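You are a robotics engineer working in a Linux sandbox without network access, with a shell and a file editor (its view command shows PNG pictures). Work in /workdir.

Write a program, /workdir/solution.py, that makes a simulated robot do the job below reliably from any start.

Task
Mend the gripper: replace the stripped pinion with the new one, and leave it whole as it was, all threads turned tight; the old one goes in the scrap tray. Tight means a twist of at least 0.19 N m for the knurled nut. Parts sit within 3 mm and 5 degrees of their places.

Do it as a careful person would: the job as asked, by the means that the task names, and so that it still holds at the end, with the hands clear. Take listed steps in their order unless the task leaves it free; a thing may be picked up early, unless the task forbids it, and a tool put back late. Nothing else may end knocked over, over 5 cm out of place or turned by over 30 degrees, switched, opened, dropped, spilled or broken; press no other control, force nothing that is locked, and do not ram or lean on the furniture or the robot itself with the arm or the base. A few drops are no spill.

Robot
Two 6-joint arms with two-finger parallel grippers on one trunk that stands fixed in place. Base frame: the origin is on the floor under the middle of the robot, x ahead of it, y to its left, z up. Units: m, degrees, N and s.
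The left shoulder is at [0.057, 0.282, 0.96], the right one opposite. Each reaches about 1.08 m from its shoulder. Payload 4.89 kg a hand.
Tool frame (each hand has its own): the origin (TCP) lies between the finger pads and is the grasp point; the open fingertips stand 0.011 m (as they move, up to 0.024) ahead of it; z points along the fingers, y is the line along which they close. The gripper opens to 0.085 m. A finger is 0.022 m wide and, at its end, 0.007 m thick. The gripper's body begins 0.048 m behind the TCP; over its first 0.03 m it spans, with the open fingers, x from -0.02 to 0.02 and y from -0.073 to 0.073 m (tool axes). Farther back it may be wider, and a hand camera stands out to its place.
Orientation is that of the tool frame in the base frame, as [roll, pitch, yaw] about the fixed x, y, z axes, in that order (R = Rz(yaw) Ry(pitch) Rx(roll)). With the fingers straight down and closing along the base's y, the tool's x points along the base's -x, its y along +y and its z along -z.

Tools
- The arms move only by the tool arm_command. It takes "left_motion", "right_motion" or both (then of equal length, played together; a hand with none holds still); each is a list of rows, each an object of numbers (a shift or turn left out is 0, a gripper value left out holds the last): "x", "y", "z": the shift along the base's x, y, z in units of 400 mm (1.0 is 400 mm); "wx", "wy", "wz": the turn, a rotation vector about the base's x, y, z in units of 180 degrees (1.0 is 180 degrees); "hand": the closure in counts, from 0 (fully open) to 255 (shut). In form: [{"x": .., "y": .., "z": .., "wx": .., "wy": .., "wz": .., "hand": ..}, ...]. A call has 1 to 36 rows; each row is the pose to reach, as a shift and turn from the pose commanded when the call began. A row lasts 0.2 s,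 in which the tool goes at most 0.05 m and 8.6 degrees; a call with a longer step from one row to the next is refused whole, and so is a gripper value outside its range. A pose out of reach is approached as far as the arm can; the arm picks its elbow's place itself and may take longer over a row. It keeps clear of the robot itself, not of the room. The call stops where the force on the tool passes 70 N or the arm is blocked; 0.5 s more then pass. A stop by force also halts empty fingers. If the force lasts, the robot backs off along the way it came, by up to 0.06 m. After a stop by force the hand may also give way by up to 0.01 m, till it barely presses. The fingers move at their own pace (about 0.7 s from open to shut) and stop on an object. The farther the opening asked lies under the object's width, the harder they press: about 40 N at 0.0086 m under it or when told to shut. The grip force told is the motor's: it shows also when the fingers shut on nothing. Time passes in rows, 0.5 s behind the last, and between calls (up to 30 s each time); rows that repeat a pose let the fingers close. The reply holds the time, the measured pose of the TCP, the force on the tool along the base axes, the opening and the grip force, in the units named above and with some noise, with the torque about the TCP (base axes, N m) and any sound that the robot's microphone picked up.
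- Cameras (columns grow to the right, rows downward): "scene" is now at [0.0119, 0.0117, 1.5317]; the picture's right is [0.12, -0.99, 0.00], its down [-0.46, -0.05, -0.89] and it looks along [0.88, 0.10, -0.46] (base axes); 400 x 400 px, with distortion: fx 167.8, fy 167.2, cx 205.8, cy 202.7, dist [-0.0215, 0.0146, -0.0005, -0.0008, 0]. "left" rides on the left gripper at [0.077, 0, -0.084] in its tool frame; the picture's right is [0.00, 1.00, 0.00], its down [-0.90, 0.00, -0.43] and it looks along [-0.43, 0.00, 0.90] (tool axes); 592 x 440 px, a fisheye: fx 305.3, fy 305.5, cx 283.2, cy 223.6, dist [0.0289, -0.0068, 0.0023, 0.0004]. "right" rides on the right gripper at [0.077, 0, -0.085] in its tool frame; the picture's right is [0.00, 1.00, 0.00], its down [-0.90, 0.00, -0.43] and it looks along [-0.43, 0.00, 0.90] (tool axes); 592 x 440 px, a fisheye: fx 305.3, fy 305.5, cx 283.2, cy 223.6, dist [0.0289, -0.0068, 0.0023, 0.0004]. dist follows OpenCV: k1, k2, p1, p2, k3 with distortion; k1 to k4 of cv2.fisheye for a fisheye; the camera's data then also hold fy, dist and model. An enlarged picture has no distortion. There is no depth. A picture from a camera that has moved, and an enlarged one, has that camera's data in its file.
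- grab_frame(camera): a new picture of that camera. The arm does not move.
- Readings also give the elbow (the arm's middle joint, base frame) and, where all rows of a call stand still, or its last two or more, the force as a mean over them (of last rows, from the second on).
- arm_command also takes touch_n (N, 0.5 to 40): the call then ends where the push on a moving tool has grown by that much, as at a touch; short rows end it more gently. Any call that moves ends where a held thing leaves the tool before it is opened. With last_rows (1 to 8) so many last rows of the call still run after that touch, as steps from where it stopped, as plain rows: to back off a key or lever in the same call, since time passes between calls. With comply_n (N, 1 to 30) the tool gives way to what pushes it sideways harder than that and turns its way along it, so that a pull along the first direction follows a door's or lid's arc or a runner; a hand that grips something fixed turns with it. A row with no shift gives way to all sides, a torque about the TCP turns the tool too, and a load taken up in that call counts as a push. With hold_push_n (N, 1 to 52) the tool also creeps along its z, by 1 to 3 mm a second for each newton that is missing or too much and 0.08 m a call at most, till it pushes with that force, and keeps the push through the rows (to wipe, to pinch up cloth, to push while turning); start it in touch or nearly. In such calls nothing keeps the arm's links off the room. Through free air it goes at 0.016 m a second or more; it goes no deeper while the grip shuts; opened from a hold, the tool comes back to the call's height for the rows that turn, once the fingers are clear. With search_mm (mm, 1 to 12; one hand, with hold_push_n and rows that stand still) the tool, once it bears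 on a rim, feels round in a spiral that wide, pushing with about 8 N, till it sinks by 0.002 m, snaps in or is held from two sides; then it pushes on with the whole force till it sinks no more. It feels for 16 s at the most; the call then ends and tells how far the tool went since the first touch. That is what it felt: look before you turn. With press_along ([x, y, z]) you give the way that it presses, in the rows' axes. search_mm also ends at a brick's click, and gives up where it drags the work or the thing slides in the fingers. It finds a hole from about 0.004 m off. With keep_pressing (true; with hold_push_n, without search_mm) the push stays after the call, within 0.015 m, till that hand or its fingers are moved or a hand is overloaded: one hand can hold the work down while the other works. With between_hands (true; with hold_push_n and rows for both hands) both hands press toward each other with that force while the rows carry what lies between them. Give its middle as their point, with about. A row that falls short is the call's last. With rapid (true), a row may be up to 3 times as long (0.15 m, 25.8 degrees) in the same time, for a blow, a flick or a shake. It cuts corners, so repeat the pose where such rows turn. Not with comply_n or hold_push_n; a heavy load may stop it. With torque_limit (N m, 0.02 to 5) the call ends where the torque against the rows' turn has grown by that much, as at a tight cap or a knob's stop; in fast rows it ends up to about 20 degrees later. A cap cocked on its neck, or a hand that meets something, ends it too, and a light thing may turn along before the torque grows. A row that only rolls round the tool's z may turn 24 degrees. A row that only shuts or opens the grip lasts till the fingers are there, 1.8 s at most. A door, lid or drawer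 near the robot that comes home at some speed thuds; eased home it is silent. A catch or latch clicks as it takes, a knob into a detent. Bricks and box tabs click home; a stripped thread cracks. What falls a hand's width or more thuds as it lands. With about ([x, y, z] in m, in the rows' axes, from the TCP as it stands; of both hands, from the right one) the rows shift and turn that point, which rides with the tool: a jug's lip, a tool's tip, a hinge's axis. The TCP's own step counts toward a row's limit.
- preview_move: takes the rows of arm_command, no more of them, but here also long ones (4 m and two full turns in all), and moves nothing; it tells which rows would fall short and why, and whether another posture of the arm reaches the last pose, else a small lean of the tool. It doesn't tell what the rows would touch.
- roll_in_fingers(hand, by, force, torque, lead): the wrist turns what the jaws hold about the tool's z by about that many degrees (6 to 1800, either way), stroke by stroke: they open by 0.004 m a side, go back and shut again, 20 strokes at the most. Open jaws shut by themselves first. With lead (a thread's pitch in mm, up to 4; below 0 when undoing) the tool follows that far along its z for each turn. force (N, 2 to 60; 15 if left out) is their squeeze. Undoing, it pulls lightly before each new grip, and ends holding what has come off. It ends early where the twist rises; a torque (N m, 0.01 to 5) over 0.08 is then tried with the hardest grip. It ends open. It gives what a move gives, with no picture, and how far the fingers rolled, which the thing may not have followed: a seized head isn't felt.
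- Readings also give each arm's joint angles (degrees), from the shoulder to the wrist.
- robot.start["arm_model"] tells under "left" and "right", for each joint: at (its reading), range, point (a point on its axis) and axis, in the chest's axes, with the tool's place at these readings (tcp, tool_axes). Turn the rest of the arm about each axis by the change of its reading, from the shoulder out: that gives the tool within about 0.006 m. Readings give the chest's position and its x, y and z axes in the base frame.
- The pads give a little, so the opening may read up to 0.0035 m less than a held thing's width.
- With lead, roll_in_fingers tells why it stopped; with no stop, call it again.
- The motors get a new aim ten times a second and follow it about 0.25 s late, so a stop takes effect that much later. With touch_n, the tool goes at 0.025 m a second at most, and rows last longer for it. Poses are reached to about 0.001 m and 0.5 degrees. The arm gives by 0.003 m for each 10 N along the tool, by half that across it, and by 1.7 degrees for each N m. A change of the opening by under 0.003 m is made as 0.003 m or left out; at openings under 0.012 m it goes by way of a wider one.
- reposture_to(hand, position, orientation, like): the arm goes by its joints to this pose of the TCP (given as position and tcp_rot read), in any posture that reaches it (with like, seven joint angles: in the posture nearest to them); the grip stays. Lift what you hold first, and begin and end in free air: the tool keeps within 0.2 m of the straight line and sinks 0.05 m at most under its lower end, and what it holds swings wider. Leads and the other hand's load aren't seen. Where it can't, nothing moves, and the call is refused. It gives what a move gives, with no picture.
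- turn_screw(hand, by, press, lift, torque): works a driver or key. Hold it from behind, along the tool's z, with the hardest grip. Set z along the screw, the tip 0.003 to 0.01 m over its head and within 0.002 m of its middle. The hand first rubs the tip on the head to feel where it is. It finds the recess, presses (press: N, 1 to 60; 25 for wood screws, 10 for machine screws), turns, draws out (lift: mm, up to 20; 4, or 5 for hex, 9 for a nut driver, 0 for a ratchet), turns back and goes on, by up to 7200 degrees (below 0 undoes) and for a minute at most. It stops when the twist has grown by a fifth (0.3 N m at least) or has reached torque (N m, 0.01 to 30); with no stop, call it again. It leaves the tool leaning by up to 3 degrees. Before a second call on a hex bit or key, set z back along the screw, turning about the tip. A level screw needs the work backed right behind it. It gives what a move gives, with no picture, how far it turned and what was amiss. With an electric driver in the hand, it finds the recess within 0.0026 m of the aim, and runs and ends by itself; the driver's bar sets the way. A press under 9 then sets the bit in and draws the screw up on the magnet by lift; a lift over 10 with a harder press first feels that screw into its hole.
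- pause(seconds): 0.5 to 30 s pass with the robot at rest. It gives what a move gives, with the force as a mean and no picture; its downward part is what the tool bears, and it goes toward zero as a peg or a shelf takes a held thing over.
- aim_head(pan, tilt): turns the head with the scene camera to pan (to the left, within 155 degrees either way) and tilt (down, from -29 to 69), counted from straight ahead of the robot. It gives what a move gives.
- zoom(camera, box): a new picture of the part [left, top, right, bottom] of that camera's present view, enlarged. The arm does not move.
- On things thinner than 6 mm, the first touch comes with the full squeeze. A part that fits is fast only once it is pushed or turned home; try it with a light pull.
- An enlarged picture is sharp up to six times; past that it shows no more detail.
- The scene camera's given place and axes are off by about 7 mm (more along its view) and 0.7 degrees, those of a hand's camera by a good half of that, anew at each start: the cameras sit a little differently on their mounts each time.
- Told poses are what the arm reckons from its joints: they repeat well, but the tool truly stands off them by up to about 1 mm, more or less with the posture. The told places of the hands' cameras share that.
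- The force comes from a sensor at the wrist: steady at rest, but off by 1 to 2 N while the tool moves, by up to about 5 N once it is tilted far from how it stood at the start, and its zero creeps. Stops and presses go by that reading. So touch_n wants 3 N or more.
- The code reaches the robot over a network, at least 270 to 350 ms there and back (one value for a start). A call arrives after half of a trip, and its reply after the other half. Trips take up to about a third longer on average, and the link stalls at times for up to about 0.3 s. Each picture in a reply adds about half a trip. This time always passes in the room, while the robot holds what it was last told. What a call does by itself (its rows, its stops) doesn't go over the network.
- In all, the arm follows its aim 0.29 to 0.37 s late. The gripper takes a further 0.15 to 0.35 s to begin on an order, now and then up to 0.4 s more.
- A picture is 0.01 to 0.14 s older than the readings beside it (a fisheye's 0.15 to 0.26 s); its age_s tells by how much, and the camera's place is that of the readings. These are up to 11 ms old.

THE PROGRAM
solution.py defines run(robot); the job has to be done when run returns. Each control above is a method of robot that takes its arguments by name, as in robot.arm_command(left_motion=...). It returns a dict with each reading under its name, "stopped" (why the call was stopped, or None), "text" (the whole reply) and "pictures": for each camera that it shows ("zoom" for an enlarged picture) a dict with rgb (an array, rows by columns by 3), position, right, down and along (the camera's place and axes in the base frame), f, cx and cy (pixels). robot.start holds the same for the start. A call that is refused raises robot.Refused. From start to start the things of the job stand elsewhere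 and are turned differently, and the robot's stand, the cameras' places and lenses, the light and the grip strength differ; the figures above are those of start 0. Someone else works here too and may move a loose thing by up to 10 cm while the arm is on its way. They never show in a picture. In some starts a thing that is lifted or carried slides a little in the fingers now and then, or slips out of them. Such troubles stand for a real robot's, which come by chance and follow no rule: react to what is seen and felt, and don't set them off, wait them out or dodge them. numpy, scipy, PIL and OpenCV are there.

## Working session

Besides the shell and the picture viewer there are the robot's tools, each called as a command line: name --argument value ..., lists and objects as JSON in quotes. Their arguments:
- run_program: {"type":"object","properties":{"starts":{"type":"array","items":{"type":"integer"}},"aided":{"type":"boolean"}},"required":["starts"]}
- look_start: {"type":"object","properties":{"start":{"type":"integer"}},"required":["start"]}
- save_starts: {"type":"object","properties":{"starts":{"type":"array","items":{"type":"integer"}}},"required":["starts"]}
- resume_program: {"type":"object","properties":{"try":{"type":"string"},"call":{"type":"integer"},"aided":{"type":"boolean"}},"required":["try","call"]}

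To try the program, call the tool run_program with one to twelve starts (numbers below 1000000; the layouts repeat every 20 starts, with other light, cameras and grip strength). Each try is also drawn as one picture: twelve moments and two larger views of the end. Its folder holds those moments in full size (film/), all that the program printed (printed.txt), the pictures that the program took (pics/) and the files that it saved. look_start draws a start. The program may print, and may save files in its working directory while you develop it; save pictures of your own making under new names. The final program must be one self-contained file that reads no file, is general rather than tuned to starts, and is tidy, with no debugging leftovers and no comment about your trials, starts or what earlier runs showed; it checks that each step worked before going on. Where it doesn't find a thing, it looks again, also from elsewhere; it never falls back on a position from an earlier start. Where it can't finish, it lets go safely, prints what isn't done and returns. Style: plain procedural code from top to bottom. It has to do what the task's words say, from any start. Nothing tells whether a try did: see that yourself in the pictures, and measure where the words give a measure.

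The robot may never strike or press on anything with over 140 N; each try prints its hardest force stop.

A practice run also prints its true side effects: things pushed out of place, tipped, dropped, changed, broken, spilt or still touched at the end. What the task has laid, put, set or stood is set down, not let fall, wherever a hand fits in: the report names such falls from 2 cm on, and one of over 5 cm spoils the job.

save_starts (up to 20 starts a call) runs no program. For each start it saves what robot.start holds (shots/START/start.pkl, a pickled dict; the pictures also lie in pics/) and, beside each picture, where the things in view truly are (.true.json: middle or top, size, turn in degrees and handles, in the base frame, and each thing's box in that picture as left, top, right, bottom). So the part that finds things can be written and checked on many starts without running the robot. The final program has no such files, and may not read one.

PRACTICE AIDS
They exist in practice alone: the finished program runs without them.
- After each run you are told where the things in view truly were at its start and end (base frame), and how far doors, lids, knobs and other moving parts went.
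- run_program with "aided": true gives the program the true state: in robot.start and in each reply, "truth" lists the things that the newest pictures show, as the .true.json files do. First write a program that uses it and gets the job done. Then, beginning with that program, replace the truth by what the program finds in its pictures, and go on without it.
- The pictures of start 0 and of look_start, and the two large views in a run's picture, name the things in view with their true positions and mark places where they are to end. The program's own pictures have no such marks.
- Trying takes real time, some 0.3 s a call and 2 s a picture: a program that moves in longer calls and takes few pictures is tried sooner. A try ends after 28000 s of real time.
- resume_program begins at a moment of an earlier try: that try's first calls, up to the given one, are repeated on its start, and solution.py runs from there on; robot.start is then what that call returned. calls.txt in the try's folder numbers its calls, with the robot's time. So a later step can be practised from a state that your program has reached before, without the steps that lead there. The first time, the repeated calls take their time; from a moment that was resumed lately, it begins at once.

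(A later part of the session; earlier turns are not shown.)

```bash
cd /workdir && cat dev/src/4*.py dev/src/5*.py
```

```text
# ---------------------------------------------------------------- moving the working hand

def reading(name):
    return np.array(job["reply"][job["hand"] + "_" + name])


def measured_pose():
    axes = Rotation.from_euler("xyz", reading("tcp_rot"), degrees=True).as_matrix() @ FLIP
    return 1000 * reading("position") - FINGERTIP * axes[:, 2], axes


def opening():
    return 1000 * float(reading("grip_width"))


def wrist_angle():
    """The last joint's angle, signed so that it grows as the hand turns anticlockwise seen from above."""
    return job["side"] * reading("joint angles")[6]


def call(control, **arguments):
    try:
        return getattr(job["robot"], control)(**arguments)
    except job["robot"].Refused as refusal:
        raise Mishap(f"the robot refused a call ({refusal})") from refusal


def use_hand(side):
    job["side"], job["hand"] = side, "left" if side > 0 else "right"
    job["tip"], job["axes"] = measured_pose()


def play(rows, **limits):
    """Run rows of (fingertip place, turn since the call began, opening); returns whether a limit ended them."""
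    motion = []
    for tip, spin, width in rows:
        axes = turn(spin) @ job["axes"]
        shift = tip - job["tip"] + FINGERTIP * (axes[:, 2] - job["axes"][:, 2])
        row = dict(zip(("x", "y", "z", "wx", "wy", "wz"), np.r_[shift / 400, spin / 180].tolist()))
        if width is not None:
            row["hand"] = int(np.clip(round((87.2 - width) / 0.3466), 0, 255))
        motion.append(row)
    job["reply"] = call("arm_command", **{job["hand"] + "_motion": motion}, **limits)
    stopped = job["reply"]["stopped"]
    short = np.linalg.norm(measured_pose()[0] - tip) > 8
    job["tip"], job["axes"] = measured_pose() if stopped or short else (tip, axes)
    if job["held"] and (opening() < job["least"] - 0.5 or "left the tool" in (stopped or "")):
        name = let_go()
        raise Mishap(f"the {name} slipped out of the fingers")
    if stopped and not limits or short and not stopped:
        raise Mishap(stopped or "the arm fell short of its aim")
    return bool(stopped)


def shares(count, hold):
    count = int(np.clip(np.ceil(count), 1, 32))
    return [k / count for k in range(1, count + 1)] + [1.0] * hold


def roll(angle, rise=0.0, before=None, after=None, step=23.5, hold=0, **limits):
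    """Turn the hand anticlockwise about its own axis, with the fingers set to an opening before and after."""
    axis = job["axes"][:, 2]
    rows = [(job["tip"] + share * rise * axis, share * angle * axis, None) for share in shares(abs(angle) / step, hold)]
    if before is not None:
        rows.insert(0, (job["tip"], 0 * axis, before))
    if after is not None:
        rows.append((*rows[-1][:2], after))
    return play(rows, **limits)


def move(tip, axes=None, width=None, step=40, hold=0, **limits):
    """Move the fingertips in a straight line, turning the hand the way that keeps the wrist within its range."""
    spin = np.zeros(3)
    if axes is not None:
        heading = wrist_angle() - job["side"] * reading("joint angles")[0]
        swing = yaw_of(axes) - heading - wrap(yaw_of(job["axes"]) - heading)
        if abs(swing) > 110:
            roll(swing)
        spin = Rotation.from_matrix(axes @ job["axes"].T).as_rotvec(degrees=True)
    way = tip - job["tip"]
    count = max(np.linalg.norm(way) / step, np.linalg.norm(spin) / 8)
    return play([(job["tip"] + share * way, share * spin, width) for share in shares(count, hold)], **limits)


def set_fingers(width, hold=0):
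    play([(job["tip"], np.zeros(3), width)] * (1 + hold))


def from_shoulder(place):
    return np.array([place[0] - 60, place[1] - 420 * job["side"], place[2] - 960])


def bearing(place):
    x, y, _ = from_shoulder(place)
    return np.degrees(np.arctan2(y, x))


def reaches(tip, axes):
    """Whether the arm takes this pose with its elbow still a little bent and its forearm well above the table."""
    wrist = from_shoulder(tip + (FINGERTIP + 242) * axes[:, 2])
    angle = np.arctan2(wrist[1], wrist[0]) + job["side"] * np.arcsin(134 / np.hypot(*wrist[:2]))
    ahead = np.array([np.cos(angle), np.sin(angle), 0])
    link = np.cross(axes[:, 2], np.cross(UP, ahead))
    wrist = wrist + 100 * link / np.linalg.norm(link)
    bent = (wrist @ ahead) ** 2 + wrist[2] ** 2 < 425 ** 2 + 392 ** 2 + 2 * 425 * 392 * np.cos(np.radians(14))
    return bent and wrist[2] > from_shoulder(at_height(tip, 120))[2]


def leaning(tip, axes):
    """The axes, leant towards the shoulder by as little as lets the arm reach tip."""
    pivot = rz(bearing(tip))[:, 1]
    for lean in np.arange(0, 45, 0.5):
        if reaches(tip, turn(-lean * pivot) @ axes):
            return turn(-lean * pivot) @ axes
    raise Mishap("a place is out of reach")


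def at_height(place, height):
    return np.array([place[0], place[1], job["table"] + height])


def clear_height():
    """The height at which the hand and its load clear the model; a part gripped at a slant may hang low."""
    slanted = job["held"] and tilt_of(job["grasp"][1]) > 15
    return CLEAR + (PARTS[job["held"]]["size"][0] if slanted else 0)


def rise():
    tip = at_height(job["tip"], clear_height())
    if job["tip"][2] < tip[2] - 1:
        move(tip, None if reaches(tip, job["axes"]) else leaning(tip, job["axes"]), step=30)
    if tilt_of(job["axes"]) > 20:
        move(job["tip"], leaning(job["tip"], rz(yaw_of(job["axes"]))))


def travel(tip, axes, width=None):
    """Go to a pose by way of a clear height, and come to rest there."""
    rise()
    above = at_height(tip, clear_height())
    if tip[2] < above[2] - 1:
        move(above, leaning(above, axes), width)
    move(tip, leaning(tip, axes), width, hold=1)


def step_aside():
    rise()
    move(np.array([450.0, 480.0 * job["side"], job["table"] + 340]), LEVEL, hold=1)


# ---------------------------------------------------------------- finding things

def zoom(camera, middle, half):
    left, top = int(middle[0] - half), int(middle[1] - half)
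    box = [left, top, left + int(2 * half), top + int(2 * half)]
    picture = call("zoom", camera=camera, box=box)["pictures"]["zoom"]
    tip, axes = measured_pose()
    return {"rgb": picture["rgb"], "cache": {}, "told f": picture["f"], "f": picture["f"],
            "centre": np.array([picture["cx"], picture["cy"]]), "eye": 1000 * np.array(picture["position"]),
            "axes": np.array([picture["right"], picture["down"], picture["along"]]),
            "tip": tip, "hand": axes, "width": opening(),
            "load": np.array(PARTS[job["held"]]["size"]) / 2 + 3 if job["held"] else (0, 0)}


def look(point, radius):
    """An enlarged picture, from the working hand's camera, of what lies within about radius of a point."""
    tip, axes = measured_pose()
    sight = CAMERA_AXES @ ((point - tip) @ axes - CAMERA_PLACE - job["mount"][:3])
    aside = np.hypot(*sight[:2]) + 1e-6
    camera = job["robot"].start["pictures"][job["hand"]]
    size = np.array(camera["rgb"].shape[1::-1])
    middle = [camera["cx"], camera["cy"]] + camera["f"] * np.arctan2(aside, sight[2]) * sight[:2] / aside
    half = np.clip(camera["f"] * radius / np.linalg.norm(sight), 49, size.min() / 2 - 1)
    return mounted(zoom(job["hand"], np.clip(middle, half, size - half), half), job["mount"])


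def tones(view, points):
    """Log red/green, log blue/green and log brightness of the picture at a grid of points; nan where unseen."""
    rgb = sample(blurred(view), pixels(view, points))
    hidden = (rgb.sum(2) == 0) | behind_hand(view, points.reshape(-1, 3)).reshape(points.shape[:2])
    logs = np.log(np.dstack([rgb, rgb.mean(2)]) + 6)
    return np.where(hidden[..., None], np.nan, logs[..., [0, 2, 3]] - logs[..., [1]] * [1, 1, 0])


def likeness(view, points, colour):
    """How well the picture shows a colour at a grid of points: 1 at best, 0.5 at the edge of its range."""
    middle, spread = COLOURS[colour]
    distance = (((tones(view, points) - job["table tone"] - middle) / spread) ** 2).sum(2)
    return np.nan_to_num(1 / (1 + distance ** 2 / 2))


def on_model(points):
    place, axes = job["model"]
    return place + np.asarray(points, float) @ axes.T


def part_box(name, place):
    half = np.array(PARTS[name]["size"]) * [0.5, 0.5, 0]
    return np.array([place - half, place + half + PARTS[name]["size"][2] * UP])


def model_boxes(without=None):
    fitted = [part_box(name, PARTS[name]["seat"]) for name in job["fitted"] if name != without]
    return np.array([*BLOCK_BOXES, *fitted])


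def model_shape(view, place, axes, extra=()):
    """The model's edges as it is built up now, less those that it hides from this view."""
    edges = [BLOCK, *extra] + [put(NUT, PARTS[name]["seat"]) for name in job["fitted"] if "nut" in name]
    edges = np.concatenate(edges if "bracket" in job["fitted"] else edges + [POSTS])
    eye = (view["eye"] - place) @ axes
    crossings = (model_boxes()[:, :, None] - edges[:, 0]) / (eye - edges[:, 0] + 1e-9)
    enter, leave = crossings.min(1).max(2), crossings.max(1).min(2)
    return edges[~((enter < leave) & (enter * np.linalg.norm(eye) > 2)).any(0)]


def scan_for_model(view, places, yaws, radius):
    """The likeliest rough poses of the model near some places, the best first, each as score, place and axes."""
    extra = [put(PLATE, 77 * UP)] if "bracket" in job["fitted"] else []
    results = [spot(view, model_shape(view, place, LEVEL, extra)[::2], [(place, rz(yaw)) for yaw in yaws], radius)
               for place in places]
    return sorted(results, key=lambda result: -result[0])


def head_guesses():
    """Rough places of the model, as the head's camera sees it from one direction after another."""
    camera = job["robot"].start["pictures"]["scene"]
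    for pan, tilt in ((0, 42), (0, 47), (20, 42), (-20, 42)):
        call("aim_head", pan=pan, tilt=tilt)
        view = zoom("scene", (camera["cx"], camera["cy"]), 0.37 * camera["f"])
        middle = on_plane(view, np.array(view["rgb"].shape[1::-1]) / 2, job["table"] * UP)
        places = middle + grid(np.arange(-200, 151, 50), np.arange(-250, 251, 50)).reshape(-1, 3)
        for score, place, axes in scan_for_model(view, places, (-15, 0, 15), 28):
            red, blue, _ = tones(view, place + grid((-10, 0, 10), (-8, 0, 8), 83) @ axes.T).mean((0, 1))
            if score > 0.2 and red > 0.1 and blue < -0.5:
                yield place
                break


def see_model(view, place, axes, radius):
    """Fit the model near a pose and, if it is there, remember that pose."""
    poses = [(place, axes @ rz(yaw)) for yaw in (-2, -1, 0, 1, 2)]
    place, axes, quality = locate(view, model_shape(view, place, axes), poses, radius)
    if quality > 0.45:
        job["model"] = place, axes
    return quality > 0.45


def overview(place):
    travel(at_height(place, 230) - [50, 0, 0], LEVEL)
    return look(at_height(place, 40), 1000)


def view_model(tip_on_model, yaw, tilt=LEVEL):
    """Hover over a point of the model, turned by yaw against it, and measure afresh where the model stands."""
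    for attempt in range(3):
        travel(at_height(on_model(tip_on_model), CLEAR), job["model"][1] @ rz(yaw) @ tilt)
        if see_model(look(on_model(50 * UP), 85), *job["model"], 5 + 10 * attempt):
            return
        place, axes = job["model"]
        places = place + grid(np.arange(-120, 121, 40), np.arange(-120, 121, 40)).reshape(-1, 3)
        score, place, axes = scan_for_model(overview(place), places, yaw_of(axes) + np.arange(-30, 31, 5), 22)[0]
        if score > 0.2:
            job["model"] = place, axes
    raise Mishap("the model can't be made out")


def hand_points(width):
    """Points on the outsides of the fingers, their linkage, the gripper's body, its camera and the wrist."""
    finger = [grid(np.linspace(-reach, reach, 5), width / 2 + np.linspace(0, out, count), z)
              for reach, out, count, z in ((11, 7, 2, 0), (11, 13, 3, 6), (14, 15, 4, 30), (18, 35, 6, 40))]
    body = [grid(np.linspace(-20, 20, 7), np.linspace(0, 73, 12), 70),
            grid(np.linspace(-100, 38, 20), np.linspace(0, 30, 5), 92)]
    wrist = [ring(40, z, count=12)[:7, 0] for z in range(105, 270, 15)]
    half = np.concatenate([points.reshape(-1, 3) for points in finger + body + wrist])
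    return np.concatenate([half, half * [1, -1, 1]])


def clearance(tip, axes, width, name):
    """The hand's least distance from the model and from the loose parts other than the named one."""
    points = tip + hand_points(width) @ axes.T
    groups = [(*job["model"], model_boxes(name))]
    groups += [(*pose, part_box(other, 0 * UP)[None]) for other, pose in job["loose"].items() if other != name]
    gaps = []
    for place, frame, boxes in groups:
        local = ((points - place) @ frame)[:, None]
        outside = np.maximum(boxes[:, 0] - local, local - boxes[:, 1])
        gaps.append((np.linalg.norm(np.maximum(outside, 0), axis=2) + np.minimum(outside.max(2), 0)).min())
    return min(gaps)


def free_spots(view, colour, wish, width, stretch=0, yaw=0, height=0):
    """Places on a surface of one colour with room for a disc that is stretched along yaw, the nearest to wish first."""
    points = on_model(grid(np.arange(-220, 81, 2), np.arange(-330, 331, 2), height))
    free = cv2.medianBlur((likeness(view, points, colour) > 0.3).astype(np.uint8), 5)
    for place in job["blocked"] + [place for place, _ in job["loose"].values()]:
        free[np.linalg.norm(points - place, axis=2) < 17] = 0
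    steps = np.arange(-80, 81, 2)
    x, y, _ = np.moveaxis(grid(steps, steps) @ rz(yaw), 2, 0)
    footprint = np.hypot(np.maximum(np.abs(x) - stretch / 2, 0), y) <= width / 2
    places = points[cv2.erode(free, footprint.astype(np.uint8), borderValue=0) > 0]
    return places[np.argsort(np.linalg.norm(places - wish, axis=1))]


def patches(views, name, near):
    """Points on the table or the model where most views show the part's colour and size, the likeliest first."""
    length, width, height = PARTS[name]["size"]
    xs, ys = np.arange(-220, 141, 2), np.arange(-480, 481, 2)
    layers = np.array([grid(xs, ys, height / 2 + z) for z in range(0, 91, 10)])
    merit = np.zeros(layers.shape[:3], np.float32)
    for k, layer in enumerate(layers):
        like = np.median([likeness(view, on_model(layer), PARTS[name]["colour"]) for view in views], axis=0)
        merit[k] = gaussian_filter(like, (length + width) / 16) - 1.5 * gaussian_filter(like, (length + width) / 4)
    merit[1:] *= (np.abs(layers[1:, ..., :2]) < np.array([45, 55]) + length / 2).all(3)
    peaks = (merit == maximum_filter(merit, (7, 11, 11))) & (merit > 0.06)
    points = on_model(layers[peaks])
    ranks = np.linalg.norm((points - near)[:, :2], axis=1) / 1000 - merit[peaks]
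    if name not in job["loose"]:  # the spare is looked for in its tray first
        ranks -= [any(lies_in(view, point, "green") for view in views) for point in points]
    return [point for point in points[np.argsort(ranks)]
            if not taken(name, point) and np.linalg.norm(from_shoulder(point)[:2]) < REACH]


def lies_in(view, place, tray_colour):
    return likeness(view, at_height(place, 4) + ring(22, 0)[None, :, 0], tray_colour).mean() > 0.25


def judge(views, name, near):
    """The part's likeliest pose near a point, scored by both its edges and its colour."""
    score, middle, axes = any_pose(views, name, near, job["table"] + floor_under(views[1], near))
    inside = [middle + 0.75 * (outline(name, view, middle, axes)[None, :, 0] - middle) for view in views]
    colour = np.mean([likeness(view, points, PARTS[name]["colour"]).mean() for view, points in zip(views, inside)])
    if name == "bracket" and middle[2] > job["table"] + 9.5:  # unless both flanges show, they are underneath
        flanges = [put(FLANGE_EDGE, middle - 6.5 * axes[:, 2], axes @ rz(yaw)) for yaw in (0, 180)]
        if np.mean([min(slide(view, edge, 0.3)[0] for edge in flanges) for view in views]) < 0.15:
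            middle, axes = middle - 7 * axes[:, 2], axes @ FLIP
    return score * colour, middle, axes


def floor_under(view, place):
    """The height of what a part stands on: a tray's floor or the table."""
    return 4 if lies_in(view, place, "red") or lies_in(view, place, "green") else 0
```

```bash
cd /workdir && cat dev/src/6*.py dev/src/7*.py
```

```text
# ---------------------------------------------------------------- picking up and putting down

def seat_of(name):
    return on_model(PARTS[name]["seat"]), job["model"][1]


def held_pose():
    offset, axes = job["grasp"]
    return job["tip"] + job["axes"] @ offset, job["axes"] @ axes


def hand_for(place, axes):
    """The hand's pose that brings the held part to a pose."""
    hand = axes @ job["grasp"][1].T
    return place - hand @ job["grasp"][0], hand


def grasp_tilt():
    """The lean of the hand that keeps the held part level."""
    return rz(yaw_of(job["grasp"][1])) @ job["grasp"][1].T


def let_go():
    """Note that the held part is now loose, where the hand had it; returns its name."""
    name, job["held"] = job["held"], None
    job["loose"][name] = held_pose()
    return name


def spins(name):
    """The turns that have to be tried to recognise a part."""
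    return {"bracket": np.arange(-90, 90, 2), "pinion": np.arange(-12, 13, 3)}.get(name.split()[-1], [0])


def usable(name, holds):
    """The holds that the arm reaches with the hand clear of known things, the roomy ones first and no two alike.

    A hold is the hand's place and axes and the width of what it grips.
    """
    rooms = [(clearance(tip, hand, width + 11, name), tip, hand, width) for tip, hand, width in holds
             if -160 <= yaw_of(hand) * job["side"] <= 130 and reaches(tip, hand)]
    chosen = []
    for room, tip, hand, width in sorted(rooms, key=lambda entry: -min(entry[0] // 2, 2)):
        if room > 0 and all(np.linalg.norm((tip - other)[:2]) > 4 or abs(hand[:, 1] @ axes[:, 1]) < 0.9
                            for other, axes, _ in chosen):
            chosen.append((tip, hand, width))
    return chosen


def slides(name):
    """How far beside its middle a part may be gripped when something is in the way."""
    return (0, 36, -36, 48, -48) if name == "bracket" else (0, 5, -5)


def grips(name, place, axes):
    """The holds on an upright part, leaning as far as the errand needs."""
    part = PARTS[name]
    tip = place + part["grip"] * UP
    goals = [tip + 15 * UP] + [at_height(seat_of(name)[0], part["peg"] + part["grip"] + 6)] * (name != "old pinion")
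    lean = max(tilt_of(leaning(goal, LEVEL)) for goal in goals)
    offsets = [((slide_by, 0, 0), part["width"]) for slide_by in slides(name)]
    if name == "bracket":  # close to a wall it is pinched by its free flange; turning it end for end comes last
        offsets[1:1] = [((0, aside, 5), 2.5) for aside in (14.8, -14.8)]
        choices = [(yaw_of(axes) + yaw, *offset) for yaw in (0, 180) for offset in offsets]
    else:
        heading = bearing(tip) if lean > 0.1 else yaw_of(job["model"][1])
        choices = [(heading + yaw, *offset) for offset in offsets for yaw in HEADINGS]
    holds = []
    for yaw, offset, width in choices:
        hand = rz(yaw) @ ry(-lean * np.sign(np.cos(np.radians(yaw - bearing(tip)))))
        holds.append((tip + rz(yaw) @ offset + 11 * abs(hand[2, 0]) * UP, hand, width))
    return usable(name, holds)


def has_colour(view, name, place):
    top = place + ring(0.38 * PARTS[name]["width"], PARTS[name]["size"][2] * (name != "bracket"))[None, :, 0]
    return likeness(view, top, PARTS[name]["colour"]).mean() > 0.12


def taken(name, point):
    """Whether another part of the same colour is known to lie at a point."""
    poses = {**{other: seat_of(other) for other in job["fitted"]}, **job["loose"]}
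    for other, (place, axes) in poses.items():
        if other != name and PARTS[other]["colour"] == PARTS[name]["colour"]:
            size = np.array(PARTS[other]["size"])
            if (np.abs((point - place) @ axes - size * UP / 2) < size / 2 + [4, 4, 14]).all():
                return True
    return False


def inspect(name, place, axes):
    """Look from close by for the part standing near a place on the table, and note its pose if it is there."""
    part = PARTS[name]
    holds = grips(name, place, axes)
    if not holds:
        return False
    tip, hand, _ = holds[0]
    travel(at_height(tip, CLEAR), hand, part["width"] + 11)
    if clearance(tip + 40 * UP, hand, 50, name) > 5:
        move(tip + 40 * UP, hand, step=10, hold=1, touch_n=8)
    view = look(place + part["size"][2] / 2 * UP, part["size"][0] / 2 + 28)
    place = at_height(place, floor_under(view, place))
    poses = [(place, rz(yaw_of(axes) + spin)) for spin in spins(name)]
    place, axes, quality = locate(view, part["shape"], poses, 16)
    if quality < 0.6 or not has_colour(view, name, place) or taken(name, place + 6 * UP):
        return False
    job["loose"][name] = place, axes
    return True


def seat_yaw(name):
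    """The hand's heading against the model at which it fits between the posts and the jaws."""
    return -90 * job["side"] if name == "collar" or "pinion" in name else 0


def seen_on_peg(name):
    """Look from above whether the part is on its peg, and note it as fitted or as loose there if it is."""
    part = PARTS[name]
    job["loose"].pop(name, None)
    job["fitted"].add(name)
    view_model(part["seat"], seat_yaw(name))
    job["fitted"].discard(name)
    seat, axes = job["loose"][name] = seat_of(name)
    view = look(seat + 12 * UP, part["size"][0] / 2 + 18)
    turns = spins(name) if "pinion" in name else (-1, 0, 1)
    poses = [(seat + height * UP, axes @ rz(spin)) for height in np.arange(0, 14, 1.5) for spin in turns]
    place, axes, quality = locate(view, part["shape"], poses, 1.2)
    if quality < 0.5 or not has_colour(view, name, place):
        return False
    job["loose"][name] = np.r_[seat[:2], place[2]], axes
    if place[2] < seat[2] + 4 or "nut" in name:
        del job["loose"][name]
        job["fitted"].add(name)
    return True


def squeeze(name, width, slack=0):
    """Shut the fingers on a part that may be narrower by slack; returns whether nothing else is between them."""
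    job["width"], job["least"] = width, width - slack - 2.5
    set_fingers(job["least"] - 3, hold=1)
    if opening() < job["least"]:
        raise Mishap(f"the fingers missed the {name}")
    return opening() < width + 2


def straddle(name, holds, slack=0):
    """Grip a part by the first of some holds at which the fingers meet nothing else."""
    for count, (tip, hand, width) in enumerate(holds[:9]):
        if count or np.linalg.norm((tip - job["tip"])[:2]) > 25 or abs(yaw_of(hand @ job["axes"].T)) > 20:
            travel(at_height(tip, CLEAR), hand, width + 11)
        if not move(tip + 22 * UP, hand, width + 11, step=10, touch_n=8):
            move(tip, step=5, hold=1, touch_n=7)
        if job["tip"][2] < tip[2] + 2:
            if squeeze(name, width, slack):
                return
            set_fingers(width + 11)
    raise Mishap(f"something keeps the fingers from the {name}")


def pick_up(name):
    """Grip a part that is on the model or stands where it was last seen, and lift it clear."""
    part = PARTS[name]
    if name in job["fitted"]:
        view_model(part["seat"], seat_yaw(name))
        place, axes = job["loose"][name] = seat_of(name)
        job["fitted"].discard(name)
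        straddle(name, [(place + part["grip"] * UP, axes @ rz(seat_yaw(name)), part["width"])])
    else:
        place, axes = job["loose"][name]
        straddle(name, grips(name, place, axes), slack=4 * (name == "bracket"))
    off_centre = np.linalg.norm((job["tip"] - place)[:2])
    take_hold(name, place, axes if name in ("bracket", "new pinion") else rz(yaw_of(job["axes"])))
    if off_centre > 10:
        raise Mishap(f"the {name} lay hemmed in and could only be gripped off its middle")


def take_hold(name, place, axes):
    """Note that the fingers now hold a part that has this pose, and lift it clear."""
    job["grasp"] = (place - job["tip"]) @ job["axes"], job["axes"].T @ axes
    job["held"] = name
    job["loose"].pop(name, None)
    job["fitted"].discard(name)
    lift()


def lift():
    """Draw the held part straight up, gently for as long as it may be on a peg, and let it go if it is stuck."""
    height = held_pose()[0][2] - job["table"]
    free = (PARTS[job["held"]]["peg"] + 3 - height) * (height > 30)
    start = job["tip"]
    if move(start + max(free, 8) * UP, step=4, touch_n=9):
        move(start, step=3, touch_n=15)
        raise Mishap(f"the {let_go()} is stuck")
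    rise()


def check_grasp():
    """Measure how the held part lies in the fingers; returns whether that is near enough to how it was gripped."""
    name, part = job["held"], PARTS[job["held"]]
    view = look(held_pose()[0] + part["size"][2] / 2 * UP, part["size"][0] / 2 + 12)
    offset, relative = job["grasp"]
    place, axes = view["tip"] + view["hand"] @ offset, view["hand"] @ relative
    if name == "bracket":  # it alone is long enough to show how far it has slid down
        poses = [(place - sunk * UP, axes @ rz(spin)) for sunk in range(7) for spin in (-1, 0, 1)]
        seen, seen_axes, quality = locate(view, BRACKET, poses, 2, sink=1, tilt=2)
    else:
        poses = [(place, axes @ rz(spin)) for spin in spins(name)]
        seen, seen_axes, quality = locate(view, part["shape"], poses, 4, tilt=2)
    if quality < 0.5 or np.linalg.norm((seen - place)[:2]) > 2 or tilt_of(axes.T @ seen_axes) > 5:
        return False
    spin = yaw_of(axes.T @ seen_axes) * (name in ("bracket", "new pinion"))
    job["grasp"] = offset + (seen - place) * [0.5, 0.5, 1] @ view["hand"], relative @ rz(spin)
    return True


def set_down(place, hand):
    """Lower the held part till it rests on the surface at a place, let go and withdraw."""
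    name = job["held"]
    tip = place - hand @ job["grasp"][0]
    travel(at_height(tip, CLEAR), hand)
    if not move(tip + 4 * UP, hand, step=10, touch_n=5):
        move(tip - 5 * UP, step=1.5, hold=1, touch_n=3)
    if job["tip"][2] > tip[2] + 8:
        job["blocked"].append(place)
        raise Mishap(f"something lies where the {name} was to go")
    let_go()
    job["loose"][name] = place, rz(yaw_of(job["loose"][name][1]))
    set_fingers(job["width"] + 11)
    move(job["tip"] + (70 if tilt_of(hand) > 45 else 25) * hand[:, 2], step=12)


def park(name, yaws=None):
    """Put the held part down on a free piece of table in front of the model, with the hand at one of some headings."""
    wish = on_model([*PARKING[name], 0])
    tilt = grasp_tilt()
    above = at_height(on_model([-60, PARKING[name][1] / 2, 0]), clear_height())
    travel(above, job["model"][1] @ (LEVEL if tilt_of(tilt) > 15 else tilt))
    view = look(wish, 1000)
    if tilt[0, 2] > 0.25:  # a hand that leans forward has its wrist swung out to its own side
        yaws = yaws or (90, 60, 120)
    yaws = yaws or ((0, -90, 90) if name == "bracket" else (0,))
    stretch = 68 * (name == "bracket")
    for spare, yaw in product((40, 30, 20), job["side"] * np.array(yaws)):
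        hand = job["model"][1] @ rz(yaw) @ tilt
        for place in free_spots(view, "table", wish, PARTS[name]["size"][1] + spare, stretch, yaw)[:1800:3]:
            tip = place - hand @ job["grasp"][0]
            if reaches(tip, hand) and clearance(tip, hand, job["width"] + 11, name) > spare / 4:
                return set_down(place, hand)
    raise Mishap(f"there is no free place for the {name}")


def seen_in_scrap(name):
    place, axes = job["loose"][name]
    return inspect(name, place, axes) and lies_in(look(place, 45), job["loose"][name][0], "red")


def scrap(name):
    """Set the held part down in the red tray and see that it lies there."""
    for shift in (130, -130, 0):
        travel(at_height(on_model([-50, shift, 0]), CLEAR + 40), LEVEL)
        places = free_spots(look(on_model([0, 1.4 * shift, 0]), 1000), "red", on_model([-100, 0, 0]), 66, height=4)
        if len(places):
            place = (places[0] + places.mean(0)) / 2
            set_down(place, leaning(place + 35 * UP, rz(bearing(place))))
            if not seen_in_scrap(name):
                raise Mishap(f"the {name} doesn't lie in the scrap tray")
            return
    raise Mishap("the scrap tray can't be found")


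# ---------------------------------------------------------------- parts that have fallen or been moved

def examine(name, near):
    """Look at a point from three sides for the part in any attitude; returns a score, its middle and its axes."""
    above = at_height(near, CLEAR + 10)
    above[0] = min(above[0], job["model"][0][0] + 40)  # the leaflet stands behind the model
    views = []
    for yaw in (-90, 0, 90):
        travel(above, job["model"][1] @ rz(yaw * job["side"]), 60)
        views.append(look(near, PARTS[name]["size"][0] / 2 + 22))
    score, middle, axes = judge(views, name, near)
    vain_tries = sum(np.linalg.norm(middle - point) < 10 for point in job["tried"])
    return 0 if taken(name, middle) else score * 0.7 ** vain_tries, middle, axes


def righting(axes, hand):
    """The hand's tilt that would level a part gripped like this, and the nearest to it that the table allows."""
    top = axes[:, 2] @ hand
    wanted = wrap(np.degrees(np.arctan2(-top[0], top[2])) - 60) + 60
    return wanted, np.clip(wanted, -30, 55)


def askew_grips(name, middle, axes):
    """The holds on a part in any attitude, those from which it can be righted best first."""
    waist = middle + {"nut": 3, "pinion": -5.5}.get(name.split()[-1], 0) * axes[:, 2]
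    if name == "bracket":
        yaws = np.degrees(np.arctan2(-axes[0, 1], axes[1, 1])) + np.array([0, 180])
    elif 20 < tilt_of(axes) < 160:
        yaws = np.degrees(np.arctan2(axes[1, 2], axes[0, 2])) + np.array([0, 180])
    else:
        yaws = bearing(middle) + HEADINGS
    hands = [rz(yaw) @ ry(lean) for lean in (0, -30, 25) for yaw in yaws]
    hands.sort(key=lambda hand: abs(np.subtract(*righting(axes, hand))) // 20)
    holds = []
    for depth, slide_by, hand in product((6, 2), slides(name), hands):
        tip = waist - depth * hand[:, 2] + (slide_by + 14 * hand[2, 0] * (waist[2] < job["table"] + 6)) * hand[:, 0]
        tip[2] = max(tip[2], job["table"] + 2 + 11 * abs(hand[2, 0]))
        holds.append((tip, hand, PARTS[name]["size"][1]))
    return usable(name, holds)


def shove(middle, axes):
    """Push the hemmed-in bracket along its length, away from the model's middle, so that one end comes to stand out."""
    along = np.degrees(np.arctan2(axes[1, 0], axes[0, 0]))
    way = rz(along)[:, 0] * np.sign(rz(along)[:, 0] @ (middle - on_model((30, 0, 0))))
    start = middle - 68 * way
    start[2] = max(start[2] - 4, job["table"] + 5)
    holds = usable("bracket", [(start, leaning(start, rz(along + yaw)), 0) for yaw in (0, 180, 90, -90)])
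    if not holds:
        raise Mishap("there is no room to grip or to push the bracket")
    travel(at_height(start, CLEAR), holds[0][1], 14)
    if not move(start, holds[0][1], step=5, touch_n=5):
        move(start + 21 * way, step=2, hold=1, touch_n=5)
    move(job["tip"] - 3 * way)


def hold_askew(name, middle, axes, tilt, ahead=0):
    """Take hold of a part that will be let go with the hand at a tilt, and will then come to lie so far ahead."""
    frame = job["axes"] @ ry(-tilt)
    hand = job["tip"] + hand_points(opening()) @ job["axes"].T
    below = min(((hand - middle) @ frame[:, 2]).min(), -np.abs(frame[:, 2] @ axes) @ PARTS[name]["size"] / 2)
    take_hold(name, middle + frame @ [ahead, 0, below], frame)


def turn_over(middle, axes):
    """Stand the upturned bracket on one end, past the vertical, so that it tips over; returns whether it could."""
    ends = [rz(np.degrees(np.arctan2(axes[1, 0], axes[0, 0])) + yaw) for yaw in (0, 180)]
    holds = usable("bracket", [(middle + end @ [38, 0, 3.5], end @ ry(45), 32) for end in ends])
    if not holds or tilt_of(axes) < 170 or middle[2] > job["table"] + 12:
        return False
    straddle("bracket", holds, slack=4)
    hold_askew("bracket", middle, axes, -58, ahead=-40)
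    park("bracket")
    return True


def stand_up(name, middle, axes):
    """Move a part that lies askew or on the model to the table, as upright as one tilt of the hand gets it."""
    yaws = None
    if name == "bracket" and tilt_of(axes) > 120:
        if turn_over(middle, axes):
            return
        axes, yaws = axes @ FLIP, (-60,)  # it is laid down as it is, with one end towards the arm
    job["tried"].append(middle)
    holds = askew_grips(name, middle, axes)
    if name == "bracket" and not holds:
        return shove(middle, axes)
    width = PARTS[name]["size"][1]
    straddle(name, holds, slack=width / 4)
    _, y, z = (middle - job["model"][0]) @ job["model"][1]
    under_pad = abs(y) + width / 2 - JAW_GAP / 2
    if z > RACK_TOP and under_pad > 0:  # it is drawn out from under the jaw's pad
        shift = UP - np.sign(y) * min(under_pad, 4) * job["model"][1][:, 1]
        move(job["tip"] + shift, step=1.5, touch_n=5)
        middle = middle + shift
    hold_askew(name, middle, axes, righting(axes, job["axes"])[1])
    job["tried"].pop()
    park(name, yaws)


def search(name):
    """Look for the part round the model and then to either side of it; returns its middle and axes."""
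    last = job["loose"].get(name, job["model"])[0]
    best = [0]
    for shifts in ((-120, 0, 120), (-200, -260, -320), (200, 260, 320)):
        views = [overview(on_model((-20, shift, 0))) for shift in shifts]
        for point in patches(views, name, last)[:4]:
            best = max(best, examine(name, point), key=lambda result: result[0])
            if best[0] > SURE:
                return best[1:]
    if best[0] < SURE / 2:
        raise Mishap(f"the {name} can't be found")
    return best[1:]


def find(name):
    """Find a loose part where it was last, on its peg or anywhere else, and stand it up if need be."""
    if name in job["loose"]:
        last, axes = job["loose"][name]
        if last[2] < job["table"] + 30:
            if inspect(name, last, axes):
                return
        elif np.linalg.norm((last - seat_of(name)[0])[:2]) < 25 and seen_on_peg(name):
            return
    for _ in range(5):
        middle, axes = search(name)
        place = middle - PARTS[name]["size"][2] / 2 * UP
        if tilt_of(axes) < 15 and place[2] < job["table"] + 9:
            if axes[:, 0] @ job["loose"].get(name, job["model"])[1][:, 0] < 0:
                axes = axes @ rz(180)  # its ends look alike, so it is taken to point as it did before
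            if inspect(name, place, axes):
                return
            score, middle, axes = examine(name, middle)
            if score < SURE / 2:
                continue
        stand_up(name, middle, axes)
    raise Mishap(f"the {name} can't be stood upright")


# ---------------------------------------------------------------- fitting parts onto the block

def probe(place, axes):
    """Lower the held part slowly to a pose from just above it; returns how far short of it the part is held up."""
    tip, hand = hand_for(place, axes)
    tip = tip - [0.7, 0.7, 0] * (measured_pose()[0] - job["tip"])  # the arm tends to miss its aim the same way again
    move(tip + PROBE * UP, hand)
    move(tip, step=2, hold=2)
    return measured_pose()[0][2] - tip[2]


def line_up(name, yaw):
    """Hover over the part's seat and measure the block and the grasp; returns the axes that the part is to have."""
    view_model(PARTS[name]["seat"], yaw, grasp_tilt())
    if not check_grasp() and job["attempt"] < 4:  # the last attempts go by feel alone
        raise Mishap(f"the {name} has shifted in the fingers")
    period = {"bracket": 180, "new pinion": TOOTH}.get(name, 1)
    return job["model"][1] @ rz(period * round((yaw + yaw_of(job["grasp"][1])) / period))


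def onto_peg(name, axes):
    """Feel the held part onto its peg, trying to either side if it doesn't sink; returns the place that let it on."""
    seat, peg = seat_of(name)[0], PARTS[name]["peg"]
    move(*hand_for(at_height(seat, peg + 10), axes), step=20)
    move(*hand_for(at_height(seat, peg + 3), axes), step=3, hold=1, touch_n=5)
    for x, y in ((0, 0), (1.3, 0), (-1.3, 0), (0, 1.3), (0, -1.3), (2.6, 0), (-2.6, 0)):
        place = at_height(seat + rz(yaw_of(job["axes"])) @ [x, y, 0], peg + 2 - PROBE)
        if probe(place, axes) < 2.2:
            return place
        move(job["tip"] + PROBE * UP)
    raise Mishap(f"the {name} doesn't go onto its peg")


def mesh_with_racks(place, axes):
    """Try the pinion on the racks, a little turned or shifted, till its teeth go between theirs.

    If the racks stand so that it can't take both, it is rocked on them, which draws them into step.
    """
    move(*hand_for(at_height(place, RACK_TOP + 3), axes), step=4, hold=1, touch_n=7)
    place = at_height(place, RACK_TOP + 2 - PROBE)
    for aside, spin in [*product((0, 0.5, -0.5), (0, 2, -2, 4, -4)), *product([0], (6, -6, 8, -8, 10, -10, 12, -12))]:
        if probe(place + aside * job["model"][1][:, 1], axes @ rz(spin)) < 1.8:
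            return
        move(job["tip"] + PROBE * UP)
    for swing in (5, 10, 15, 15):
        probe(place, axes)
        turns = np.r_[swing * np.sin(np.linspace(0, 2 * np.pi, 31)), 0, 0]
        play([(hand_for(place, axes @ rz(spin))[0], spin * UP, None) for spin in turns])
        if measured_pose()[0][2] < job["tip"][2] + 1.8:
            return
    raise Mishap("the pinion doesn't mesh with the racks")


def restore_jaws(name):
    """Turn the seated pinion square if meshing has left it turned, which puts the racks back where they stood."""
    part = PARTS[name]
    for _ in range(3):
        seat, axes = seat_of(name)
        poses = [(seat, axes @ rz(spin)) for spin in spins(name)]
        _, seen, quality = locate(look(seat + 12 * UP, 34), PINION, poses, 1.2)
        error = wrap(yaw_of(axes.T @ seen), TOOTH)
        if quality < 0.5 or abs(error) < 4:
            return
        straddle(name, [(seat + part["grip"] * UP, axes @ rz(seat_yaw(name) + error / 2), part["width"])])
        roll(-error, step=3, hold=1, after=part["width"] + 11)
        view_model(part["seat"], seat_yaw(name))


def fit_part(name):
    """Slide the held pinion, collar or bracket down to its seat, let go and see that it sits there."""
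    part = PARTS[name]
    axes = line_up(name, seat_yaw(name))
    place = onto_peg(name, axes)
    if name == "new pinion":
        mesh_with_racks(place, axes)
    home = job["tip"] + (seat_of(name)[0] - held_pose()[0])[2] * UP
    move(home + 2 * UP, step=3, touch_n=8)
    move(home - 1.5 * UP, step=2, hold=2)
    if measured_pose()[0][2] > home[2] + 2.5:
        raise Mishap(f"the {name} doesn't go home")
    let_go()
    set_fingers(part["width"] + 11)
    if not (seen_on_peg(name) and name in job["fitted"]):
        raise Mishap(f"the {name} doesn't sit in its place")
    if name == "new pinion":
        restore_jaws(name)


# ---------------------------------------------------------------- the knurled nuts

def nut_yaw(name):
    return bearing(seat_of(name)[0]) - yaw_of(job["model"][1])


def nut_grip(name, height, yaw=None):
    """The hand's pose with its axis through a nut and its fingertips at a height; it leans only if it has to."""
    stud = seat_of(name)[0]
    hand = leaning(at_height(stud, 103), job["model"][1] @ rz(nut_yaw(name) if yaw is None else yaw))
    dip = 19 * np.hypot(*hand[:2, 2])
    return at_height(stud, 95) + (height + dip - 95) * hand[:, 2], hand


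def feel_nut_top(name):
    """Press lightly on the nut's top with nearly shut fingers; returns how much higher it is than a seated nut's."""
    top = at_height(seat_of(name)[0], 97.6)
    hand = nut_grip(name, 97)[1]
    move(top + 14 * UP, hand, 14, step=20)
    move(top - 14 * UP, step=1.5, touch_n=4)
    move(job["tip"] - 2 * UP, hold=2)
    height = measured_pose()[0][2] - 7 * np.hypot(*hand[:2, 2]) - top[2]
    move(job["tip"] + 7 * UP)
    return height


def grip_deep(name, yaw):
    """Take the whole knurl in the hardest grip, which the bracket's flanges allow only near one heading of the hand."""
    move(*nut_grip(name, 93, yaw), 32, step=20)
    move(*nut_grip(name, 86.5, yaw), step=3, hold=1, touch_n=7)
    zero = reading("torque")[2]
    set_fingers(0, hold=1)
    if abs(opening() - PARTS[name]["width"]) > 2:
        job["fitted"].discard(name)
        job["loose"][name] = seat_of(name)
        raise Mishap(f"the fingers missed the {name}")
    return zero


def sweep(name, way, height, limit):
    """One stroke of the wrist with a light grip, upwards (1) or downwards (-1); returns whether it ended early."""
    tip = nut_grip(name, height)[0]
    if np.linalg.norm(np.cross(tip - job["tip"], job["axes"][:, 2])) > 0.3 or job["tip"][2] < job["table"] + 90:
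        move(tip, width=32)
    roll(-way * STROKE / 2 - wrist_angle(), rise=(tip - job["tip"]) @ job["axes"][:, 2])
    bite = 1.0 * (way < 0 and height > 93)
    if roll(way * STROKE, rise=way * STROKE / 360 - bite, before=22 - way / 2, after=32, torque_limit=limit):
        rode_off = opening() < PARTS[name]["width"] - 1.2
        set_fingers(32)
        if rode_off:  # a finger that climbs onto the nut can shift the model
            view_model(PARTS[name]["seat"], 0)
            move(*nut_grip(name, 106), step=20)
        return True
    return False


def unscrew(name):
    """Break a nut loose, undo it with strokes of the wrist and lift it off its stud."""
    view_model(PARTS[name]["seat"], 0)
    move(*nut_grip(name, 106, -ARC), 32, step=20)
    for _ in range(2):
        grip_deep(name, -ARC)
        roll(2 * ARC, step=4, after=32)
    for stroke in range(11):
        if sweep(name, 1, 91.5 + min(stroke, 1), 0.3) or stroke < 6:
            continue
        tip, hand = nut_grip(name, THREAD_START + PARTS[name]["grip"])
        move(tip, hand)
        set_fingers(0, hold=2)
        slack = reading("mean force")[2]
        move(tip + 2.5 * UP, hold=2)
        pull = slack - reading("mean force")[2]
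        move(tip)
        if pull < 2.5 and squeeze(name, PARTS[name]["width"]):
            return take_hold(name, at_height(seat_of(name)[0], THREAD_START), rz(yaw_of(hand)))
        set_fingers(32)
    raise Mishap(f"the {name} doesn't come off")


def tighten(name):
    """Turn the nut on in small steps with the hardest grip; returns the twist that it has borne at least twice."""
    twists = [0.0, 0.0]
    for arc in range(4):
        zero = grip_deep(name, ARC)
        for _ in range(6):
            if twists[-2] < TIGHT + 0.1:
                roll(-ARC / 3, hold=1)
                twists = sorted(twists + [reading("torque")[2] - zero])
        set_fingers(32)
        if twists[-2] >= TIGHT + 0.1 or arc and twists[-2] < 0.1:
            break
    return twists[-2]


def screw_on(name):
    """Set the held nut on its stud, run it down with a light grip, tighten it and feel that it is down."""
    onto_peg(name, line_up(name, nut_yaw(name)))
    let_go()
    set_fingers(32)
    del job["loose"][name]
    job["fitted"].add(name)
    move(*nut_grip(name, 94))
    for stroke in range(12):
        snug = sweep(name, -1, 94 if stroke < 2 else 92, 0.08 if stroke > 4 else 0.15)
        if (snug and stroke > 4 or stroke > 7) and tighten(name) > TIGHT + 0.06:
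            move(job["tip"] + 20 * UP)
            if feel_nut_top(name) > 1.5:
                raise Mishap(f"the {name} has bound above its seat")
            return
    raise Mishap(f"the {name} doesn't come tight")
```

```bash
cd /workdir && cat dev/src/8*.py; wc -c dev/src/*.py
```

```text
# ---------------------------------------------------------------- the job

def calibrate(views):
    """Fit the camera's mount and the model's pose to views of the model; returns the share of edges that agree."""
    place, axes = job["model"]

    def scene(x):
        return [(mounted(view, x[:6]), put(WHOLE, place + [x[6], x[7], 0], axes @ rz(x[8]))) for view in views]

    unknowns, quality = fit(scene, np.r_[job["mount"], 0, 0, 0], [4, 4, 4, 0.5, 0.5, 0.7, 2, 2, 1])
    job["mount"] = unknowns[:6]
    job["model"] = place + [unknowns[6], unknowns[7], 0], axes @ rz(unknowns[8])
    return quality


def align(views, radius, rises, turns):
    """Spot the model in each view, and shift it and the camera's mount so that the sightings come together."""
    place, axes = job["model"]
    slopes, sightings, yaws = [], [], []
    for view in (mounted(view, job["mount"]) for view in views):
        sight = (place + 85 * UP - view["eye"]) / np.linalg.norm(place + 85 * UP - view["eye"])
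        poses = [(place + rise_by * sight, axes @ rz(spin)) for rise_by in rises for spin in turns]
        _, seen, seen_axes = spot(view, WHOLE, poses, radius)
        trust = LEVEL - 0.85 * np.outer(sight, sight)  # a picture tells little about distance
        slopes.append(trust @ np.c_[-view["hand"], LEVEL[:, :2]])
        sightings.append(trust @ (seen - place))
        yaws.append(yaw_of(seen_axes))
    shifts = np.linalg.lstsq(np.vstack(slopes), np.concatenate(sightings), rcond=None)[0]
    job["mount"][:3] += shifts[:3]
    job["model"] = place + [*shifts[3:], 0], rz(np.median(yaws))


def survey(guess):
    """Measure the model, the table's height and the hand camera's mount; returns whether the model is near guess."""
    job["mount"], job["table"] = np.zeros(6), TABLE
    guess = at_height(guess, 0)
    view = overview(guess)
    places = guess + grid((-25, 25), (-25, 25)).reshape(-1, 3)
    score, place, axes = scan_for_model(view, places, np.arange(-30, 31, 3), 27)[0]
    if score < 0.15:
        return False
    job["model"] = place, axes
    foreground = on_model(grid(np.arange(-125, -70, 3), np.arange(-70, 71, 3)))
    job["table tone"] = np.nanmedian(tones(view, foreground), axis=(0, 1))
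    views = []
    for yaw in (0, 90, -90, -160):
        travel(at_height(place, 160) - [20, 0, 0], rz(yaw * job["side"]))
        views.append(look(place + 80 * UP, 75))
    align(views, 36, range(-24, 25, 6), (-2, 0, 2))
    align(views, 5, range(-8, 9, 2), (-1, -0.5, 0, 0.5, 1))
    if calibrate(views) < 0.6:
        return False
    travel(*nut_grip("near nut", CLEAR))
    error = feel_nut_top("near nut")
    job["table"] += error
    job["mount"][2] += error
    set_fingers(36)
    job["model"] = job["model"][0] + error * UP, job["model"][1]
    move(*nut_grip("near nut", 92), step=4, hold=2, touch_n=7)
    return calibrate(views + [look(job["tip"], 28)]) > 0.6


def recover():
    """After a mishap: put down what is still held, or open the fingers, and lift the hand clear."""
    if job["held"]:
        lift()
        park(job["held"])
    else:
        set_fingers(max(opening(), min(opening() + 11, 43)))
    rise()


def bring(name, destination):
    """Take a part and hand it to destination(name), beginning again after a mishap."""
    for attempt in range(7):
        job["attempt"] = attempt
        try:
            if attempt:
                recover()
            if name not in job["fitted"]:
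                find(name)
            if name in job["fitted"] and destination is fit_part:
                return
            if name in job["fitted"] and "nut" in name:
                unscrew(name)
            else:
                pick_up(name)
            return destination(name)
        except Mishap as mishap:
            print(f"Trying again: {mishap}.")
    raise Mishap(f"the {name} couldn't be brought to its place")


def find_model():
    """Clear the head's view, find the model and choose the hand that will do the work."""
    for side in (1, -1):
        use_hand(side)
        step_aside()
    for guess in head_guesses():
        use_hand(1 if guess[1] > 25 else -1)
        try:
            if survey(guess):
                return
        except Mishap as mishap:
            print(f"Looking again: {mishap}.")
        step_aside()
    raise Mishap("the model gripper can't be found")


def look_over():
    """A last look: the stripped pinion is still in the scrap tray and the model is whole."""
    if not seen_in_scrap("old pinion"):
        bring("old pinion", scrap)
    view_model((0, 0, 0), 0)
    if locate(look(on_model(85 * UP), 70), WHOLE, [job["model"]], 2)[2] < 0.5:
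        raise Mishap("the model doesn't look whole")


def let_go_safely():
    """Park what is held or, failing that, lower it onto whatever is below, and open the fingers."""
    try:
        recover()
    except Mishap:
        if job["held"]:
            name = let_go()
            move(at_height(job["tip"], 2), step=5, touch_n=4)
            set_fingers(PARTS[name]["width"] + 11)


def run(robot):
    job.clear()
    job.update(robot=robot, reply=robot.start, table=TABLE, held=None, loose={}, blocked=[], tried=[],
               fitted=set(PARTS) - {"new pinion"})
    steps = [("take off", name, park) for name in ("near nut", "far nut", "bracket", "collar")]
    steps += [("scrap", "old pinion", scrap)]
    steps += [("fit", name, fit_part) for name in ("new pinion", "collar", "bracket")]
    steps += [("screw on", name, screw_on) for name in ("far nut", "near nut")]
    try:
        try:
            find_model()
            while steps:
                bring(*steps[0][1:])
                del steps[0]
            look_over()
            print("The gripper is mended and the stripped pinion is in the scrap tray.")
        except Mishap as mishap:
            print(f"The job isn't done: {mishap}.")
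            for verb, name, _ in steps:
                print(f"Still to do: {verb} the {name}.")
            let_go_safely()
        step_aside()
    except Mishap as mishap:
        print(f"The hand couldn't be drawn clear: {mishap}.")
 3034 dev/src/1_head.py
 4042 dev/src/2_shapes.py
10336 dev/src/3_vision.py
 5824 dev/src/4_motion.py
10432 dev/src/5_seeing.py
22753 dev/src/6_handling.py
 4574 dev/src/7_nuts.py
 6111 dev/src/8_job.py
67106 total
```

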